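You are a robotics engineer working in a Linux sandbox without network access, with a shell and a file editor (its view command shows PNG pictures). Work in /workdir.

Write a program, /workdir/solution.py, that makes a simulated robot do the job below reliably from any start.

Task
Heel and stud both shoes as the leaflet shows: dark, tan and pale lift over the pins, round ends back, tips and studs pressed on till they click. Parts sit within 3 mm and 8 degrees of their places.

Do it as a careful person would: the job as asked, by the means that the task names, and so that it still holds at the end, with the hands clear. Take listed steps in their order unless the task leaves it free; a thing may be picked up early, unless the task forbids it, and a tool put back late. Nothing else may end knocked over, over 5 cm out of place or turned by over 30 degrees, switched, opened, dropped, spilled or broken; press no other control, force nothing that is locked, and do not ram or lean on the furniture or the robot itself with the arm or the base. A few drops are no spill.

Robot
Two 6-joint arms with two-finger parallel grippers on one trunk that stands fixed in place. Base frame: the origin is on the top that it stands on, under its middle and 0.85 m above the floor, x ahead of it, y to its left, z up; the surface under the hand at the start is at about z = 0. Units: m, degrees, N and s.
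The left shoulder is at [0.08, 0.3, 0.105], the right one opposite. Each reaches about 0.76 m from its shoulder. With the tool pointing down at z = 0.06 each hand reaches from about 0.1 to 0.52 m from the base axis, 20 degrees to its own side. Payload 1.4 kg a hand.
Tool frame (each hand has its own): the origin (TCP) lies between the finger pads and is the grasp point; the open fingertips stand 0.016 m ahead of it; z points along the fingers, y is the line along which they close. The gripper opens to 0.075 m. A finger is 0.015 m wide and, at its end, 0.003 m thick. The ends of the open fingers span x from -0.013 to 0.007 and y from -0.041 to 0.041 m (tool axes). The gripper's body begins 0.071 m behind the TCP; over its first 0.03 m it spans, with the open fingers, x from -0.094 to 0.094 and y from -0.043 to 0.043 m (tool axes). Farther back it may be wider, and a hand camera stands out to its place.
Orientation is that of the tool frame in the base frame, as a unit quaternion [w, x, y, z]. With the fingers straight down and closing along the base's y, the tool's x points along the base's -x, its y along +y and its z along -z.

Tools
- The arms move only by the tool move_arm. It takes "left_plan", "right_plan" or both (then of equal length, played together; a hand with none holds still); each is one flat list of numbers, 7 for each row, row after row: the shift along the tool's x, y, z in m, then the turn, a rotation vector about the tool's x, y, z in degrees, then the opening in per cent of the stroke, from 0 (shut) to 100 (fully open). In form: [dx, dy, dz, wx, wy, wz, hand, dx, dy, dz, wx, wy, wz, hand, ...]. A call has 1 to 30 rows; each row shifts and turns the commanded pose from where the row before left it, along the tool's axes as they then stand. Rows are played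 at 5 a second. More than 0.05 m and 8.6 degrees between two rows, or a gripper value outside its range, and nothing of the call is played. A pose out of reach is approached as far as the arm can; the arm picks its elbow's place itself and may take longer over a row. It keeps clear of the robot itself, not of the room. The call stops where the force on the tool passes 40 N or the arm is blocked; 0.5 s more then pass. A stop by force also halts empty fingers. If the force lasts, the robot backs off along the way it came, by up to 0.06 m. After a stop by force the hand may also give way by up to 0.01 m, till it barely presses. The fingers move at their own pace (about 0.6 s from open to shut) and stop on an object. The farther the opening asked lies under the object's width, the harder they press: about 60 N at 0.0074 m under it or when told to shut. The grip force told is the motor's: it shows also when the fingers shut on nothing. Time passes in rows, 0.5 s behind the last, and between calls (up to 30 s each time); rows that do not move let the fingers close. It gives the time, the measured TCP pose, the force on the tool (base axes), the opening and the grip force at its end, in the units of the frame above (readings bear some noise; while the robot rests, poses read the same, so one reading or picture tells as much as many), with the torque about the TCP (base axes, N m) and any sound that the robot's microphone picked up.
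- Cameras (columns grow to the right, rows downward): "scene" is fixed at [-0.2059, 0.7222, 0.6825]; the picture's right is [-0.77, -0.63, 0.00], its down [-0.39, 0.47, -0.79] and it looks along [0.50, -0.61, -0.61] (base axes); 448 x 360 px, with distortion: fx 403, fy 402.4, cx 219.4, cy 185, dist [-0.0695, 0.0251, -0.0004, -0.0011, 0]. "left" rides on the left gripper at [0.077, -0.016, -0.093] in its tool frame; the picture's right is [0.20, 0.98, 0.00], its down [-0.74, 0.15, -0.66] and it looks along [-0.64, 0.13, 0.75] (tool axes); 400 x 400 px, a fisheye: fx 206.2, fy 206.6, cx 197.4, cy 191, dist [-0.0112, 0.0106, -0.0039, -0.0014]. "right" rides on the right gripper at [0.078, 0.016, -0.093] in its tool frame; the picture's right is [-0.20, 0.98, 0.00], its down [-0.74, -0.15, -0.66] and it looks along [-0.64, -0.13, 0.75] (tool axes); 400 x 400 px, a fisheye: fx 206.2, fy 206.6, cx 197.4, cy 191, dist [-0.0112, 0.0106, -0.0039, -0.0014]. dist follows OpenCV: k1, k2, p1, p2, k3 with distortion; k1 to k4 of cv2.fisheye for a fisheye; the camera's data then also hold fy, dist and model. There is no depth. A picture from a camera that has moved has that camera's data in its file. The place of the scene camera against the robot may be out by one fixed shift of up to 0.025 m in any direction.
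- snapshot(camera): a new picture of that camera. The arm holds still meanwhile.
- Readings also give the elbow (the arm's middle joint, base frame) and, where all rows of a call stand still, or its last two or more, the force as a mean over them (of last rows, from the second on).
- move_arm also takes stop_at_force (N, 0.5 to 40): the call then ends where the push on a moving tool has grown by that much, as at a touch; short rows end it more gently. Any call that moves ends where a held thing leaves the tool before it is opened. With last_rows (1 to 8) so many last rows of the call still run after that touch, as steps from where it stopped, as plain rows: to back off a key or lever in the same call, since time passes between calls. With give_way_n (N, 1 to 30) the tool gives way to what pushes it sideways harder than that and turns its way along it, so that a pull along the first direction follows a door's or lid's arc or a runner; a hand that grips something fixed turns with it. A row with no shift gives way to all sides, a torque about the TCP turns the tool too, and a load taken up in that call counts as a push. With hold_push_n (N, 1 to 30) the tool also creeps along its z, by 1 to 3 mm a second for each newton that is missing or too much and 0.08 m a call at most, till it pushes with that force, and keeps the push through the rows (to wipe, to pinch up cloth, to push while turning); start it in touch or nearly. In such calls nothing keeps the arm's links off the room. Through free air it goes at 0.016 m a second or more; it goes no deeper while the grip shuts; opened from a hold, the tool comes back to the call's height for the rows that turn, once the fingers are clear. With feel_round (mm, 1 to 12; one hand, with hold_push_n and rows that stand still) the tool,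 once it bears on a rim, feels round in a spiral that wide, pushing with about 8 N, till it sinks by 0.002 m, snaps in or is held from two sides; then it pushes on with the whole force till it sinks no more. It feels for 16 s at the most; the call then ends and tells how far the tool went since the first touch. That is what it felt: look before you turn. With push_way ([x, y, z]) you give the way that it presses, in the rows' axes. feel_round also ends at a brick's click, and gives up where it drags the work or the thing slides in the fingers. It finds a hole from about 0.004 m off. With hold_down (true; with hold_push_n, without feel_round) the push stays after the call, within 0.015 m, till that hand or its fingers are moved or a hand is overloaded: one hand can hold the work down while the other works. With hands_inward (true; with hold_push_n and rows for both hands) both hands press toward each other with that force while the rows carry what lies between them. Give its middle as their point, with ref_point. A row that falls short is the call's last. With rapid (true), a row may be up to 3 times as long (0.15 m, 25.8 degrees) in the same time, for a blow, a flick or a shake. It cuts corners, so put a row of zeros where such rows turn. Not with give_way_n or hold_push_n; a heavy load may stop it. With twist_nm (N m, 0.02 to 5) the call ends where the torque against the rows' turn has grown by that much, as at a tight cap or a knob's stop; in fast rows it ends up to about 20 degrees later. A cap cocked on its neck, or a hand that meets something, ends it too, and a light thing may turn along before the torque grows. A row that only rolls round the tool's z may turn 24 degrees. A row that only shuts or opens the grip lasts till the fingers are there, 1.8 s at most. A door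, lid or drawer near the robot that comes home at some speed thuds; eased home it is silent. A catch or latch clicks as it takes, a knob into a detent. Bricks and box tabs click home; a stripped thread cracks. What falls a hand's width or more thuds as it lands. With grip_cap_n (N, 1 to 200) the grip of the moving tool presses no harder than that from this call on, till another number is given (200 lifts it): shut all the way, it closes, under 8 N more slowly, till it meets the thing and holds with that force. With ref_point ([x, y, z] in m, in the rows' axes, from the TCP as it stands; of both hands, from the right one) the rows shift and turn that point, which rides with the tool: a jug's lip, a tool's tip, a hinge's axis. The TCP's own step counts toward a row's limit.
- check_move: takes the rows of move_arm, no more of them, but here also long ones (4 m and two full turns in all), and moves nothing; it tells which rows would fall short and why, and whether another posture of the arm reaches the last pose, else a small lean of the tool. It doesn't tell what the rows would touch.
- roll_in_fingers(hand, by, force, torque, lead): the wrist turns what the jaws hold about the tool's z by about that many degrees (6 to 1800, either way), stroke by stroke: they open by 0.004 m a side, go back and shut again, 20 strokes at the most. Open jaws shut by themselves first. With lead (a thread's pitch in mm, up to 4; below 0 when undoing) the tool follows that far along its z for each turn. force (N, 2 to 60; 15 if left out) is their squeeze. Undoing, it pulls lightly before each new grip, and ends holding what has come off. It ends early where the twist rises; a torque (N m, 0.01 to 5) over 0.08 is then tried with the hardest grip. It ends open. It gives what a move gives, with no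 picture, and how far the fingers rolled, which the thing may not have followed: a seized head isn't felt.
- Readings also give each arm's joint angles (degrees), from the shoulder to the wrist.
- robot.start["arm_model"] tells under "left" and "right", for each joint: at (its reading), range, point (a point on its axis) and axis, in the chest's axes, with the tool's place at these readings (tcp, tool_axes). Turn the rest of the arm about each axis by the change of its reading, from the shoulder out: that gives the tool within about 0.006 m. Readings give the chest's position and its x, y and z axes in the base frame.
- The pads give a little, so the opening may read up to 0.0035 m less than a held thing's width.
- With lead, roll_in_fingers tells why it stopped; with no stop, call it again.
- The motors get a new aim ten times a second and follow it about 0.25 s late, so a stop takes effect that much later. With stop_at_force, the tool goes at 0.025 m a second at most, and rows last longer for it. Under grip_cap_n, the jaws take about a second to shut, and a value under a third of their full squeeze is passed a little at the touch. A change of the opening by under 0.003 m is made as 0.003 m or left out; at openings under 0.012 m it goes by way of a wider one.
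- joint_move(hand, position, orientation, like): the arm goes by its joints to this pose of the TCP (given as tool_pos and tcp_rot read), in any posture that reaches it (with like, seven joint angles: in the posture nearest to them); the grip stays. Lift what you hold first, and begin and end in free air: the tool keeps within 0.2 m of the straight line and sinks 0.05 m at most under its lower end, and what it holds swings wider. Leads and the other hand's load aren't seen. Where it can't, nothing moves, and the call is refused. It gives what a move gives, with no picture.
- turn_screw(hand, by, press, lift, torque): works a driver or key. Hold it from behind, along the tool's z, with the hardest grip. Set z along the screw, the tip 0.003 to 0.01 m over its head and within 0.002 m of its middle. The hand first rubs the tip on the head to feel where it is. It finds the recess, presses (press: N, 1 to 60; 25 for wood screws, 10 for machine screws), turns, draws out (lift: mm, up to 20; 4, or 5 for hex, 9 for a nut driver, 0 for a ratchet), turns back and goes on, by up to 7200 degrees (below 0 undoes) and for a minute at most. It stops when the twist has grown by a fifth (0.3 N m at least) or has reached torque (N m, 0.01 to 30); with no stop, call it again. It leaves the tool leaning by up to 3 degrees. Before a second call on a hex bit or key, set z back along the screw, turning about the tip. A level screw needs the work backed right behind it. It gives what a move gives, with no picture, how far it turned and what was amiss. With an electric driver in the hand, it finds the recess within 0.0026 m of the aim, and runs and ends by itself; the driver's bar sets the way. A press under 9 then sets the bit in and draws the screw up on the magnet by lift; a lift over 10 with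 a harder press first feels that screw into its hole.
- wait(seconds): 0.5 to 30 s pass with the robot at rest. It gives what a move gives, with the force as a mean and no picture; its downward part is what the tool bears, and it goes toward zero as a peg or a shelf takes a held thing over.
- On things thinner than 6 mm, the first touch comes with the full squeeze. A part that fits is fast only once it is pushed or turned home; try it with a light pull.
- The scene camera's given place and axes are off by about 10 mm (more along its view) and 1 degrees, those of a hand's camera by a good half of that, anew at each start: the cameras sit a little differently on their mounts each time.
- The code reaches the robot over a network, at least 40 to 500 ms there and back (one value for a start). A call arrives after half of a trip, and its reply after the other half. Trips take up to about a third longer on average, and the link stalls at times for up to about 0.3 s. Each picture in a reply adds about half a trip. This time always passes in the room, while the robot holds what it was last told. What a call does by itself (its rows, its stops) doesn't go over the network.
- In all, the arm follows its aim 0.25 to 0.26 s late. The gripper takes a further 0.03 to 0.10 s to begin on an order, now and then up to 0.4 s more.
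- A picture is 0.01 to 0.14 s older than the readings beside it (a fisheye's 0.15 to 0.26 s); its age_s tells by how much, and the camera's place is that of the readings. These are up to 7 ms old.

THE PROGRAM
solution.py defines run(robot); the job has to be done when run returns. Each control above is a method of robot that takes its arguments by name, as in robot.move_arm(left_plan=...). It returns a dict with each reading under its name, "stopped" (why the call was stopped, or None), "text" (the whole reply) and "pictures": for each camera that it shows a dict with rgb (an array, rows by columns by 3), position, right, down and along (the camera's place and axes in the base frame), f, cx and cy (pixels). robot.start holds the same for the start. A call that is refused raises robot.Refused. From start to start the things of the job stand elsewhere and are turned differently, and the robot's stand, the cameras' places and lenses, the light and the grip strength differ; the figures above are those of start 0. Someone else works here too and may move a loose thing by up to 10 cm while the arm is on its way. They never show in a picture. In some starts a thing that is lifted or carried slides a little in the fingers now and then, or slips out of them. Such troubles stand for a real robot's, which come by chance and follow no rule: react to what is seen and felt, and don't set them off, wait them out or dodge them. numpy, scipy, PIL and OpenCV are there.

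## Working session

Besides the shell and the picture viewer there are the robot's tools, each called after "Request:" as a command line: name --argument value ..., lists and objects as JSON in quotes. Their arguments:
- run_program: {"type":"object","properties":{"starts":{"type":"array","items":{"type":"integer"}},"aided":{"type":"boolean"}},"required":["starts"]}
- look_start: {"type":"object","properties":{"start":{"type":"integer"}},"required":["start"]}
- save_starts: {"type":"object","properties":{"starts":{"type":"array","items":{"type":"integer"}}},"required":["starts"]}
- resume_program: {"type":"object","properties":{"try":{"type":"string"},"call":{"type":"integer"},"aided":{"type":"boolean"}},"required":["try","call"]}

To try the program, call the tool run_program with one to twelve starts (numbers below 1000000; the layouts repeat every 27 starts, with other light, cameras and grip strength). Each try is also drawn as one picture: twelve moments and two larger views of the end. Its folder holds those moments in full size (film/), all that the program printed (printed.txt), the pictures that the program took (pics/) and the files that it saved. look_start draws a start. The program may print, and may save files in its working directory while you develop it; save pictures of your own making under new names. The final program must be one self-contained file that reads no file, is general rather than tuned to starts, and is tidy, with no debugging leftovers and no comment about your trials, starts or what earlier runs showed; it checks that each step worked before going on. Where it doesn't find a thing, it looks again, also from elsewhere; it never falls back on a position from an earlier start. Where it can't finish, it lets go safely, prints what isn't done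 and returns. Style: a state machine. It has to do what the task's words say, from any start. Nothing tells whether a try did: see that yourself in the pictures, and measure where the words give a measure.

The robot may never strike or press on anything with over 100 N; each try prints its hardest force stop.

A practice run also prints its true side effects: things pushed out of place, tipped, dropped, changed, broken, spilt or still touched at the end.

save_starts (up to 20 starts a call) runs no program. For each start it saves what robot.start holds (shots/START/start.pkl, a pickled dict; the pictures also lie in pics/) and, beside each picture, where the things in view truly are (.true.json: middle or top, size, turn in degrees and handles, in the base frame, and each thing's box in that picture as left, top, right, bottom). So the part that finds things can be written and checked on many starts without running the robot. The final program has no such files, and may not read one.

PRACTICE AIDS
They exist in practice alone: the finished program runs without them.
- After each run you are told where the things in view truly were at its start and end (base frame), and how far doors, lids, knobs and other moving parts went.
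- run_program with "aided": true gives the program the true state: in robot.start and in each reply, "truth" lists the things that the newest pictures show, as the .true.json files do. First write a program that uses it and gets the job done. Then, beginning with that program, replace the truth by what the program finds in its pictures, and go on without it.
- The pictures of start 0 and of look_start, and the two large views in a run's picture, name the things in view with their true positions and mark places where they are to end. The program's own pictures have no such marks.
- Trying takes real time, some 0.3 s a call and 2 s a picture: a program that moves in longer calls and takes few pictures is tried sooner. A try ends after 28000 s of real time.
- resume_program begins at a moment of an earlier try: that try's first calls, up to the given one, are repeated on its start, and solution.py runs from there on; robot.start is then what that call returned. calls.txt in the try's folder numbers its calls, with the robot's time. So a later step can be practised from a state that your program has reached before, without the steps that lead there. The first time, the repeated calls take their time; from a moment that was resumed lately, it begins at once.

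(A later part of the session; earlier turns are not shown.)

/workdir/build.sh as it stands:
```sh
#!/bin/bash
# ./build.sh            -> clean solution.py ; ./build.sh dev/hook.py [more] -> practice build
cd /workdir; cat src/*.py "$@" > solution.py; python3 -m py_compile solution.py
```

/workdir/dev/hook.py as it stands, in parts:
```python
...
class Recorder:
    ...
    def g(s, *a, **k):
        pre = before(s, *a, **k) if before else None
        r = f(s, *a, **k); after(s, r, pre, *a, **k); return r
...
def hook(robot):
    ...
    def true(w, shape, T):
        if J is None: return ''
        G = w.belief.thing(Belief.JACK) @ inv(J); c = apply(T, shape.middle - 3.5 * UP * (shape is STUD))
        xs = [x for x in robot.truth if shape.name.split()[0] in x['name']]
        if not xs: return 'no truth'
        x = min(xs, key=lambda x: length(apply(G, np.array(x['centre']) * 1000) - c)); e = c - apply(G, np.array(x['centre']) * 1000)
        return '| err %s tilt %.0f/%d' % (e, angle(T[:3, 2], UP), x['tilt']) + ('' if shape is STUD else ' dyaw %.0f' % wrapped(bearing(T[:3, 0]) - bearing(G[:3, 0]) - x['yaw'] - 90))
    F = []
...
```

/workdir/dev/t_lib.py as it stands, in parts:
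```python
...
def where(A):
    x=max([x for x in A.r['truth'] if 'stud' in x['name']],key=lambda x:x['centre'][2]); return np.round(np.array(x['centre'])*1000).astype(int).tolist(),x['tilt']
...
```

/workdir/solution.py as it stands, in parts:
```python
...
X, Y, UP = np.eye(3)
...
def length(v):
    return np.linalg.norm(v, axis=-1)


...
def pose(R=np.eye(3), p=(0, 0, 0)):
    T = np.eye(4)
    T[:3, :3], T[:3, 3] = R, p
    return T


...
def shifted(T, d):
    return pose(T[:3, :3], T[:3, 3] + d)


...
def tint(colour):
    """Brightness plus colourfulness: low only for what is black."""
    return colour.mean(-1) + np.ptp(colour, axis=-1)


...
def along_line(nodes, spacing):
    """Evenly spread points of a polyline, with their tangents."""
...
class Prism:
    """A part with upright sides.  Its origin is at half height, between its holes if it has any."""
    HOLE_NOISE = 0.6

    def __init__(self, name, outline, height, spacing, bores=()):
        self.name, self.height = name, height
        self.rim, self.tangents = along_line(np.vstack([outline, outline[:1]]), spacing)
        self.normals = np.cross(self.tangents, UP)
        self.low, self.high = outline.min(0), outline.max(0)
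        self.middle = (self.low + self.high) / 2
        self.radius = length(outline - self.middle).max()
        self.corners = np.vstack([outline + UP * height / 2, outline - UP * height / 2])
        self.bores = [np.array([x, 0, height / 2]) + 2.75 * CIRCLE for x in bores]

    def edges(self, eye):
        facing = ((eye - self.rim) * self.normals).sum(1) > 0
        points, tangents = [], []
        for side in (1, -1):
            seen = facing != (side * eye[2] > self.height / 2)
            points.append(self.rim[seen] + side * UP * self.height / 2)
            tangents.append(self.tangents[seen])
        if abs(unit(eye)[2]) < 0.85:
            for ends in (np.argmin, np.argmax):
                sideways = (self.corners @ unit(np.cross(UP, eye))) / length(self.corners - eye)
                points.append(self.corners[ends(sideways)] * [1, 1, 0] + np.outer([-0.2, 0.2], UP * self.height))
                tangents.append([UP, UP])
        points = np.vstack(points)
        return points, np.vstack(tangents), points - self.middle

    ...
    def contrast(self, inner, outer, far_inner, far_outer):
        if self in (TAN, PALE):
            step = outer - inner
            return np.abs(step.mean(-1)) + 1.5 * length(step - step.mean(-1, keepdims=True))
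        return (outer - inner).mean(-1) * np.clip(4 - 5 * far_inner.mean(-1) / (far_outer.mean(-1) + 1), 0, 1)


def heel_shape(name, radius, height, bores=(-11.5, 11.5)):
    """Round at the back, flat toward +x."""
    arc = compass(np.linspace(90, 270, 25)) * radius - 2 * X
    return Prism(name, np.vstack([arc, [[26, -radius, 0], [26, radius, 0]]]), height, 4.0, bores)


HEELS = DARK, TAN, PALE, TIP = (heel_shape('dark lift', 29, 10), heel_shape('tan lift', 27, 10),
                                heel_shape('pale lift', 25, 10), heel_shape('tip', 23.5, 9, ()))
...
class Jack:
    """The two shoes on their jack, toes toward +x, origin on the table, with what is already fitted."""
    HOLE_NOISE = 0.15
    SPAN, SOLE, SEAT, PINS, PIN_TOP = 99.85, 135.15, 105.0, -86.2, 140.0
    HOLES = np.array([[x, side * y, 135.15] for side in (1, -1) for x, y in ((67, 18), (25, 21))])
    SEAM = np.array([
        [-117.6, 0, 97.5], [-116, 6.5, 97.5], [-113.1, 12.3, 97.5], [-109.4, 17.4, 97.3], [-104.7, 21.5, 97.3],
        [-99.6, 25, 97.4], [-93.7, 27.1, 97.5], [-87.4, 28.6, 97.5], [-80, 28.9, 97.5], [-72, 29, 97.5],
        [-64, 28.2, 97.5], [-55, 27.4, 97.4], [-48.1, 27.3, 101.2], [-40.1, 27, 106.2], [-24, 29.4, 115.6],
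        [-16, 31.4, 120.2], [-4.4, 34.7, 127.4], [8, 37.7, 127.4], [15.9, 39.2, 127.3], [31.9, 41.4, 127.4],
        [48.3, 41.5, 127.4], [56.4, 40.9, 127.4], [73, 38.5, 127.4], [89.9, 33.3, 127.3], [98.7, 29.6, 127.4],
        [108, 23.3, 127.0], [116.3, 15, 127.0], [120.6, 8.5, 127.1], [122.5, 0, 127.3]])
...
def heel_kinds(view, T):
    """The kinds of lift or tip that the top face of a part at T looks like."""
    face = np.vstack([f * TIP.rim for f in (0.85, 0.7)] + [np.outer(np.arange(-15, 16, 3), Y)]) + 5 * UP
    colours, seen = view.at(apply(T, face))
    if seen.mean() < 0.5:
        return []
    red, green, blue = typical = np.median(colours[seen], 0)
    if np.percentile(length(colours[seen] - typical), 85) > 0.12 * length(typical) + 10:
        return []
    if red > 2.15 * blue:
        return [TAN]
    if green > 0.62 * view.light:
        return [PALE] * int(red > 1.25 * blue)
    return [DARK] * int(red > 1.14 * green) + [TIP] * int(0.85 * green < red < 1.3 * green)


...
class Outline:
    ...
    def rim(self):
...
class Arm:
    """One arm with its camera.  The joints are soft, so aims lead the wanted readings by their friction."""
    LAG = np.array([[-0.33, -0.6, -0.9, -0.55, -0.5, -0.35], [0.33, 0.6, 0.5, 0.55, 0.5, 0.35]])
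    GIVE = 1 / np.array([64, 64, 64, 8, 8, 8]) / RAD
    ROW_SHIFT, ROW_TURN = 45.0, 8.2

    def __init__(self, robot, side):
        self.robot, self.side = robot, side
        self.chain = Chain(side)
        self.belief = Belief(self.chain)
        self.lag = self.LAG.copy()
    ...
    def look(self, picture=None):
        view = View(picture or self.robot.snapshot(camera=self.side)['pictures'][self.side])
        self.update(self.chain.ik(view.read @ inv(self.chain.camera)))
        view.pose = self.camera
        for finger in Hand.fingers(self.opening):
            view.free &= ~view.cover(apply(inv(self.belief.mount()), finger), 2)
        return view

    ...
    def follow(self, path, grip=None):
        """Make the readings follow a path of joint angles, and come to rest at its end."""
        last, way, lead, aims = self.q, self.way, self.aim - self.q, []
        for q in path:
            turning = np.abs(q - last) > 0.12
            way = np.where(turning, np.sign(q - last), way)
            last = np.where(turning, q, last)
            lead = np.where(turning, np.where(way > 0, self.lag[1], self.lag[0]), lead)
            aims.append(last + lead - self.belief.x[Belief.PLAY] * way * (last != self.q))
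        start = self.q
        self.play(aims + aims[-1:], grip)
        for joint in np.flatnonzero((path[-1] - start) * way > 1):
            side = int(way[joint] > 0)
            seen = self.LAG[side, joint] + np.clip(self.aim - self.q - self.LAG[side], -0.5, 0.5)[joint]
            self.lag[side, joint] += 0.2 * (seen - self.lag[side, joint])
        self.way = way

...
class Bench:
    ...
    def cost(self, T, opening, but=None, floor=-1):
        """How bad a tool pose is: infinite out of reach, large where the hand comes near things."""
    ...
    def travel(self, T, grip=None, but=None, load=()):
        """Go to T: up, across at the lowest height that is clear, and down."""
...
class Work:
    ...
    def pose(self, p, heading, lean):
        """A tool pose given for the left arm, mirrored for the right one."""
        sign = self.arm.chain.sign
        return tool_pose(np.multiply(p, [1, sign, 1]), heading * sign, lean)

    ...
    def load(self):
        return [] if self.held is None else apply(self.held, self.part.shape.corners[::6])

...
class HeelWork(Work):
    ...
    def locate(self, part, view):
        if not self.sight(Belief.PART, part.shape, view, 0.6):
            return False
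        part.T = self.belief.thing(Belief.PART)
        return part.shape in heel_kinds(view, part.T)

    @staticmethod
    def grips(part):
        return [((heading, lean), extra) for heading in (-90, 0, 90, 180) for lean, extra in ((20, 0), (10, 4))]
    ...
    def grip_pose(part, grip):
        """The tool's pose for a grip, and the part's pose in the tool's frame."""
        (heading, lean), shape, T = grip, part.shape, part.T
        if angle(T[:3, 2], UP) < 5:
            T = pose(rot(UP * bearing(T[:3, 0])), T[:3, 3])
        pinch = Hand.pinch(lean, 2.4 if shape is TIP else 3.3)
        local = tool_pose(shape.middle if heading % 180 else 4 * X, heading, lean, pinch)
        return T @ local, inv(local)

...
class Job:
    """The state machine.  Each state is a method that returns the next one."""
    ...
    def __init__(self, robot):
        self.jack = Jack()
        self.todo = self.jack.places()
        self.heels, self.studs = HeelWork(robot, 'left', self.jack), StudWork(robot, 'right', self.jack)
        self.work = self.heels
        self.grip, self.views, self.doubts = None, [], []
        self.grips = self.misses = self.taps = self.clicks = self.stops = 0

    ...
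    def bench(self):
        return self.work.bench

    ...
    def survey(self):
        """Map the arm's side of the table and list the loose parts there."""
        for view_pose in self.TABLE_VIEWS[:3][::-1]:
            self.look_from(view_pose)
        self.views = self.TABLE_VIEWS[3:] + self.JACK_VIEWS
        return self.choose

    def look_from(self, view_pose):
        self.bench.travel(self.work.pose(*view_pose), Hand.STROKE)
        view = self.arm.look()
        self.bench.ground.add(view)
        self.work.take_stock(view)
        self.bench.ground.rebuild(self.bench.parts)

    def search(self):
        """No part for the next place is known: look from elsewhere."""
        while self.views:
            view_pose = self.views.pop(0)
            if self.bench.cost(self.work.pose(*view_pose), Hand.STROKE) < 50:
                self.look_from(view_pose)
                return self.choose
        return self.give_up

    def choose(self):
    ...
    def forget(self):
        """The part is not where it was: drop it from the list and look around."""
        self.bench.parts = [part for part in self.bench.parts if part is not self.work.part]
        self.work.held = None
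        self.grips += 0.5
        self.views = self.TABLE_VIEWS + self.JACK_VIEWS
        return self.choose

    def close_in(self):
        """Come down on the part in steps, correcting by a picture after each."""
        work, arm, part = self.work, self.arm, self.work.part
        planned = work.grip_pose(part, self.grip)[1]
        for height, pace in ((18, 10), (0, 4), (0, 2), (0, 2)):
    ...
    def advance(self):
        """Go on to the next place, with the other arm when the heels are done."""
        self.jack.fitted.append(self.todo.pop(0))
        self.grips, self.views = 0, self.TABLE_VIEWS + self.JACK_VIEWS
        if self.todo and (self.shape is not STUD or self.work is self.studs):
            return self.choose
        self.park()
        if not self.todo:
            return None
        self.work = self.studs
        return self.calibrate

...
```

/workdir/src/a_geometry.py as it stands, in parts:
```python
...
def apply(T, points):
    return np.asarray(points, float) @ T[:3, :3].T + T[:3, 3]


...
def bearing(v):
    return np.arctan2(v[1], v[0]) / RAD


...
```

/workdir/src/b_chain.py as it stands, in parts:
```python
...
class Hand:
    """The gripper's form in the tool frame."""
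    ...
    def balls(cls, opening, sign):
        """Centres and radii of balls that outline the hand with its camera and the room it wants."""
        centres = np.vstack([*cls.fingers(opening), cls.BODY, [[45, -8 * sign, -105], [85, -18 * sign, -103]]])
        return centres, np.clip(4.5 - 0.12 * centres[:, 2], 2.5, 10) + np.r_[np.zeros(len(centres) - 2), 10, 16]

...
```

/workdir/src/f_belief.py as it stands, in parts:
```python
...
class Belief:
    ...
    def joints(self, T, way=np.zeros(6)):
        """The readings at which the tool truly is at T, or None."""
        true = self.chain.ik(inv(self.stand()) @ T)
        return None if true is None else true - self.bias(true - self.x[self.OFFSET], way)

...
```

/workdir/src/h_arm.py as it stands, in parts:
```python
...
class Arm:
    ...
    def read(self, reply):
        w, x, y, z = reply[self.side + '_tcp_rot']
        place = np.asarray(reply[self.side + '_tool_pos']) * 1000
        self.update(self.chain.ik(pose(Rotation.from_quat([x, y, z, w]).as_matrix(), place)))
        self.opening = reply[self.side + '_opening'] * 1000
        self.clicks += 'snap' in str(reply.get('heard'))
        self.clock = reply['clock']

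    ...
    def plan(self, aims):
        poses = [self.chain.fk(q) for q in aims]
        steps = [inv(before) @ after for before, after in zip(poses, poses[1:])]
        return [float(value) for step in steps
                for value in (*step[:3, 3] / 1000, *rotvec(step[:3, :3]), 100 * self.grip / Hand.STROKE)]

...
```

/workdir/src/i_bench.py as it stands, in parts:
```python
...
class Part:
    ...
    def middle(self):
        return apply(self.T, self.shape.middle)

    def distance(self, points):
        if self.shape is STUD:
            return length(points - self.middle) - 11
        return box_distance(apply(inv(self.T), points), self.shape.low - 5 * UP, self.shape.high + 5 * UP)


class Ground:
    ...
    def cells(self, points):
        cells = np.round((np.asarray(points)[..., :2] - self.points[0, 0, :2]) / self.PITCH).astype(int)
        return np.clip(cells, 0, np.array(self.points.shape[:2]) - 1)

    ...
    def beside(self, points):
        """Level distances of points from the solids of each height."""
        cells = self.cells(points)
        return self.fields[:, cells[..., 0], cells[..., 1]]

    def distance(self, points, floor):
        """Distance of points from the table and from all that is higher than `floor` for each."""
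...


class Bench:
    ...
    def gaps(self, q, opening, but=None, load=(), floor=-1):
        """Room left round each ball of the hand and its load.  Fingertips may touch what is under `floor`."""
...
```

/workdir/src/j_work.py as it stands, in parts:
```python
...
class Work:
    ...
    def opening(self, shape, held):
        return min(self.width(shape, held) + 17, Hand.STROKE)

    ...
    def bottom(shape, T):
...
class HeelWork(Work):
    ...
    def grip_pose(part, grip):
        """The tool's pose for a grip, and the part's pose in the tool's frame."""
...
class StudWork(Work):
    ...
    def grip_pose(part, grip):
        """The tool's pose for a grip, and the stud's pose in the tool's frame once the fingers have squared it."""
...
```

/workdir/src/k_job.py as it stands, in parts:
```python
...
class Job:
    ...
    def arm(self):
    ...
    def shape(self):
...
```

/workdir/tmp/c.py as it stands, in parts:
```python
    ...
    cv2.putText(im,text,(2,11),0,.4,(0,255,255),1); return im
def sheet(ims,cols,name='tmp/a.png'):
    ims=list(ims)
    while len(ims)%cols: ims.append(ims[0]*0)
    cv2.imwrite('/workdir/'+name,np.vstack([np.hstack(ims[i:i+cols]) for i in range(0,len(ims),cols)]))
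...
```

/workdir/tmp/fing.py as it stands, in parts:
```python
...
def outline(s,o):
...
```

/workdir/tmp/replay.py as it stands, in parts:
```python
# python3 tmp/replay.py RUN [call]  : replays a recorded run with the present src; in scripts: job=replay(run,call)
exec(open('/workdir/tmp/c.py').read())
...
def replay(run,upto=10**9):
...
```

```bash
cd /workdir && cat > tmp/t.py <<'E'
exec(open('tmp/replay.py').read())
job=replay('runs/020_start0',19)
w=job.work;b=w.bench
def why(b,T,opening,but,floor=-1):
    q=b.arm.belief.joints(T); g=b.gaps(q,opening,but,floor=floor); c,r=Hand.balls(opening,1)
    for k in np.argsort(g)[:4]:
        if k<len(c):
            p=apply(T,c[k:k+1]); print('  ball',c[k],'at',p[0],'gap %.1f'%g[k],'things %.1f'%b.distance(p,but)[0],'beside',b.ground.beside(p)[:,0])
        else: print('  extra',k-len(c),g[k])
    print('  q',q)
for part in b.parts:
    T,held=w.grip_pose(part,(-90,20)); print(part.shape.name,part.middle,'yaw %.0f'%bearing(part.T[:3,0]),[(round(c),g) for c,g in w.plan(part)[:3]])
    if part.shape is DARK and part.middle[0]>250: why(b,T,w.opening(part.shape,held),part,w.bottom(part.shape,part.T)+6)
f=b.ground.fields; im=np.zeros(f.shape[1:]+(3,),np.uint8); im[:]=(90,140,190)
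for k,c in enumerate([(230,230,230),(0,200,255),(255,120,0),(0,0,255)]): im[f[k]<0]=c
for p in b.parts: cv2.polylines(im,[b.ground.cells(apply(p.T,p.shape.rim))[:,::-1].astype(np.int32)],True,(0,0,0))
cv2.imwrite('tmp/a.png',cv2.resize(im[::-1,::-1][60:380,30:380],None,fx=2,fy=2,interpolation=0))
E
python3 tmp/t.py
```

```text
dark lift [162.74 411.03   9.56] yaw -86 [(75, (180, 20)), (78, (180, 10))]
tan lift [261.39 344.94   8.88] yaw -18 [(32, (0, 20)), (36, (0, 10)), (38, (90, 20))]
pale lift [220.04 261.73   9.96] yaw -1 [(136, (-90, 20)), (236, (0, 10)), (238, (0, 20))]
dark lift [300.36 265.02  11.43] yaw -1 [(61, (0, 10)), (70, (-90, 20))]
  ball [-98. -43. -62.] at [256.74 197.97 117.12] gap -7.9 things 2.9 beside [-38.   -20.    59.06 210.  ]
  ball [-98.   0. -62.] at [299.74 197.58 117.12] gap -4.5 things 5.2 beside [-38.   -16.12  88.81 166.  ]
  ball [-98.  43. -62.] at [342.74 197.18 117.12] gap 9.5 things 18.0 beside [-38. -22. 102. 124.]
  ball [ 7.  40.3  6.7] at [340.73 272.38  16.65] gap 10.4 things 18.1 beside [-90.  54. 104. 126.]
  q [  2.48  -3.78 130.66  48.77  69.03 -86.48]
tan lift [386.18 264.19  11.16] yaw -1 [(179, (0, 20))]
tip [268.24 439.19   8.21] yaw 134 [(0, (-90, 20)), (4, (-90, 10))]
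pale lift [389.12 362.36   6.84] yaw -1 [(44, (0, 20)), (84, (-90, 20))]
tip [350.34 457.75   8.36] yaw -1 [(32, (0, 20)), (36, (0, 10)), (37, (90, 20))]
```

View /workdir/tmp/a.png

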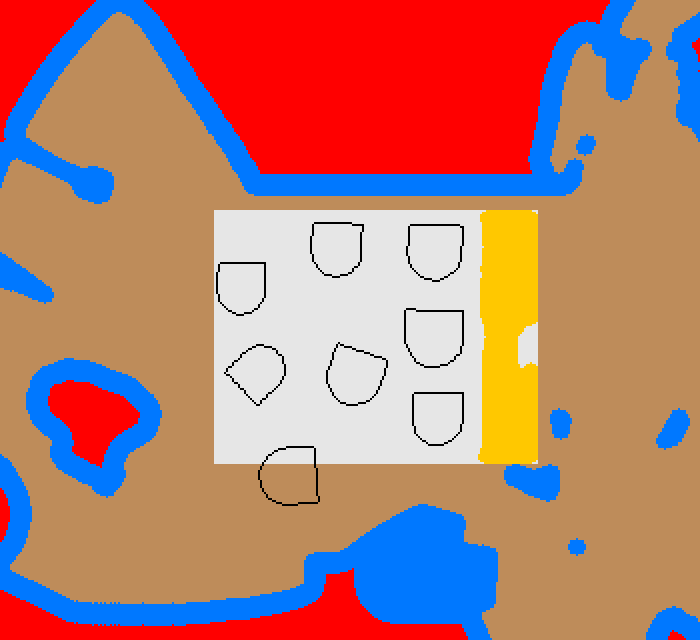

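```bash
cd /workdir && cat > tmp/ed.py <<'E'
def sub(f,*pairs):
    f='/workdir/'+(f if '/' in f else [p for p in __import__('glob').glob('src/%s_*.py'%f,root_dir='/workdir')][0]); s=open(f).read()
    for a,b in zip(pairs[::2],pairs[1::2]):
        assert s.count(a)==1,(f,s.count(a),a)
        s=s.replace(a,b)
    open(f,'w').write(s)
E
cat > tmp/e.py <<'E'
from ed import sub
sub('d','''    HOLE_NOISE = 0.6

    def __init__(self, name, outline, height, spacing, bores=()):
        self.name, self.height = name, height
        self.rim, self.tangents = along_line(np.vstack([outline, outline[:1]]), spacing)
        self.normals = np.cross(self.tangents, UP)
''','''    HOLE_NOISE, BEVEL = 0.25, 0.33

    def __init__(self, name, outline, height, spacing, bores=()):
        self.name, self.height = name, height
        rim, self.tangents = along_line(np.vstack([outline, outline[:1]]), spacing)
        self.normals = np.cross(self.tangents, UP)
        self.rim = rim - self.BEVEL * self.normals
''','self.rim[seen] + side * UP * self.height / 2)','self.rim[seen] + side * UP * (self.height / 2 - self.BEVEL))',
'''        return (outer - inner).mean(-1) * np.clip(4 - 5 * far_inner.mean(-1) / (far_outer.mean(-1) + 1), 0, 1)''',
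'''        return 0.75 * (tint(outer) - tint(inner)) * np.clip(4 - 5 * tint(far_inner) / (tint(far_outer) + 1), 0, 1)''',
'''* radius - 2 * X
    return Prism(name, np.vstack([arc, [[26, -radius, 0], [26, radius, 0]]]), height, 4.0, bores)''','''* radius
    return Prism(name, np.vstack([arc, [[28, -radius, 0], [28, radius, 0]]]) - 0.2 * X, height, 4.0, bores)''',
'105.0, -86.2, 140.0','105.0, -87.0, 140.0')
sub('g','> 0.12 * length(typical) + 10:','> 0.12 * length(typical) + 0.13 * view.light:')
sub('h','''[[-0.33, -0.6, -0.9, -0.55, -0.5, -0.35], [0.33, 0.6, 0.5, 0.55, 0.5, 0.35]]''','''[[-0.27, -0.45, -0.68, -0.45, -0.42, -0.28], [0.25, 0.52, 0.5, 0.4, 0.38, 0.28]]''',
'''self.aim - self.q, []
        for q in path:''','''self.aim - self.q, []
        spare = 0.7 * (np.abs(path[-1] - self.q).max() < 2.5)
        lag = np.clip(lead, self.lag - [[spare], [0]], self.lag + [[0], [spare]])
        for q in path:''','np.where(way > 0, self.lag[1], self.lag[0])','np.where(way > 0, lag[1], lag[0])')
sub('j','''        return part.shape in heel_kinds(view, part.T)

    @staticmethod
    def grips''','''        return part.shape in (heel_kinds(view, part.T) or HEELS)

    @staticmethod
    def grips''','else 4 * X, heading','else 6 * X, heading')
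sub('k','''        self.grip, self.views, self.doubts = None, [], []
        self.grips = self.misses = self.taps = self.clicks = self.stops = 0''','''        self.grip, self.doubts = None, []
        self.grips = self.searches = self.misses = self.taps = self.clicks = self.stops = 0''',
'''        self.views = self.TABLE_VIEWS[3:] + self.JACK_VIEWS
        return self.choose

    def look_from(self, view_pose):
        self.bench.travel(self.work.pose(*view_pose), Hand.STROKE)
        view = self.arm.look()
''','''        return self.choose

    def look_from(self, view_pose):
        """Take stock from a pose, or from as near to it as there is room."""
        poses = [shifted(self.work.pose(*view_pose), [0, self.arm.chain.sign * out, up])
                 for out, up in ((0, 0), (15, 0), (30, 5), (45, 10), (60, 10), (0, 20), (-30, 10))]
        costs = [np.maximum(10 - self.bench.gaps(self.arm.belief.joints(T), Hand.STROKE).min(), 0) for T in poses]
        if min(costs) > 12:
            return
        self.bench.travel(poses[np.argmin(costs)], Hand.STROKE)
        view = self.arm.look()
''','''        while self.views:
            view_pose = self.views.pop(0)
            if self.bench.cost(self.work.pose(*view_pose), Hand.STROKE) < 50:
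                self.look_from(view_pose)
                return self.choose
        return self.give_up
''','''        views = self.TABLE_VIEWS + self.JACK_VIEWS
        if self.searches >= 2 * len(views):
            return self.give_up
        self.look_from(views[self.searches % len(views)])
        self.searches += 1
        return self.choose
''','''        self.grips += 0.5
        self.views = self.TABLE_VIEWS + self.JACK_VIEWS
''','','''        self.grips, self.views = 0, self.TABLE_VIEWS + self.JACK_VIEWS
''','''        self.grips = self.searches = 0
''')
E
cd tmp && python3 e.py && cd ..
cat > dev/studs.py <<'E'
def SETUP(job):
    del job.todo[:8]
    job.work = job.studs
E
./build.sh dev/hook.py && python3 -c "
import ast;ast.parse(open('solution.py').read())" && python3 summ.py 0 24 2 4 | cut -c1-400
```

```text
== 0 jack ['(235,58,70|-90/0)'] set()
   d(171,415,10|-176/11) d(309,268,13|-90/0) p(395,363,13|-90/0) p(228,268,13|-90/0) r(274,442,13|44/0) r(357,458,13|-90/0) t(268,351,13|-106/0) t(394,268,13|-90/0)
   7 (249,-220,16|-133/0) (148,-218,8|173/180) (371,-157,8|-109/0) (364,-321,8|48/180) (367,-244,8|-81/0) (245,-403,8|-95/0) (331,-163,16|159/0)
== 24 jack ['(283,45,70|-88/0)'] set()
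   d(233,364,13|167/13) d(236,463,13|-47/0) p(445,363,13|-90/0) p(277,268,13|-90/0) r(394,438,13|98/0) r(342,368,13|72/0) t(185,239,5|-162/0) t(444,268,13|-90/0)
   7 (317,-176,15|-132/41) (245,-284,16|-116/0) (391,-410,8|148/0) (300,-303,16|39/0) (307,-362,16|-6/0) (189,-159,8|79/0) (381,-146,8|-1/0)
== 2 jack ['(278,57,70|-87/0)'] set()
   d(174,373,5|-152/0) d(360,268,13|-90/0) p(446,363,13|-90/0) p(278,268,13|-90/0) r(317,458,13|-90/0) r(407,458,13|-90/0) t(361,363,13|-90/0) t(445,268,13|-90/0)
   7 (303,-252,17|-89/90) (303,-208,17|94/90) (420,-327,8|107/0) (407,-356,8|-153/180) (218,-150,8|126/0) (317,-410,10|-7/161) (381,-404,8|-106/0)
== 4 jack ['(231,53,70|-91/0)'] set()
   d(175,343,11|165/10) d(310,268,13|-90/0) p(402,340,13|-5/0) p(228,268,13|-90/0) r(190,462,13|92/0) r(357,458,13|-90/0) t(311,363,13|-90/0) t(394,268,13|-90/0)
   7 (152,-229,8|28/180) (183,-293,16|20/0) (358,-199,8|-30/0) (277,-152,9|-177/90) (169,-157,8|-168/0) (313,-252,15|-12/41) (257,-303,17|-94/90)
```

```bash
cd /workdir && cat > mode.sh <<'E'
#!/bin/bash
# mode.sh MOST_TIME layout...  : practice build; the named layouts skip to the studs
python3 - "$@" <<'P'
import sys,json
keys=[]
for n in sys.argv[2:]:
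    t=json.load(open(f'/workdir/shots/{int(n)%27}/pics/000_scene.true.json'))['things']
    j=[x for x in t if 'jack' in x['name']][0]; keys.append((j['centre'][0],j['centre'][1],j['yaw']))
open('/workdir/dev/setup.py','w').write(f'''
def SETUP(job):
    Job.MOST_TIME = {sys.argv[1]}
    j = [x for x in job.arm.robot.start.get('truth') or [] if 'jack' in x['name']]
    if j and (j[0]['centre'][0], j[0]['centre'][1], j[0]['yaw']) in {keys}:
        del job.todo[:8]
        job.work = job.studs
''')
P
/workdir/build.sh dev/hook.py dev/setup.py
E
chmod +x mode.sh && ./mode.sh 600 1 3 5 6 && tail -8 solution.py && python3 summ.py 1 3 5 6 | cut -c1-300 | grep -v "d("
```

```text
        print('real %.0f robot %.0f cpu %.0f' % (time.time() - t, robot.clock, time.process_time()), {k: STATES.count(k) for k in 'search rethink forget grasp turn fit tap lose recover'.split() if k in STATES})

def SETUP(job):
    Job.MOST_TIME = 600
    j = [x for x in job.arm.robot.start.get('truth') or [] if 'jack' in x['name']]
    if j and (j[0]['centre'][0], j[0]['centre'][1], j[0]['yaw']) in [(0.234, 0.044, -90.0), (0.235, 0.058, -90.0), (0.235, 0.058, -90.0), (0.279, 0.045, -92.0)]:
        del job.todo[:8]
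        job.work = job.studs
== 1 jack ['(234,44,70|-90/0)'] set()
   7 (185,-285,16|68/0) (267,-299,15|11/41) (137,-188,8|147/0) (318,-335,16|38/0) (253,-356,16|127/0) (385,-360,8|-87/0) (322,-394,8|-167/0)
== 3 jack ['(235,58,70|-90/0)'] set()
   7 (221,-153,8|-109/180) (157,-198,8|151/0) (260,-191,16|-154/0) (220,-133,8|87/0) (372,-153,8|-114/0) (342,-328,8|-68/0) (250,-353,16|111/0)
== 5 jack ['(235,58,70|-90/0)'] {'label printer print button', 'shoe leaflet'}
   6 (264,-225,16|127/0) (185,-284,16|-84/0) (299,-136,8|158/180) (381,-251,8|-112/0) (322,-324,17|86/90) (352,-173,8|-89/0)
== 6 jack ['(279,45,70|-92/0)'] set()
   7 (211,-235,9|-91/90) (270,-247,20|-90/0) (301,-278,16|89/0) (408,-373,8|126/180) (315,-410,8|153/180) (396,-322,8|62/0) (357,-405,8|21/0)
```

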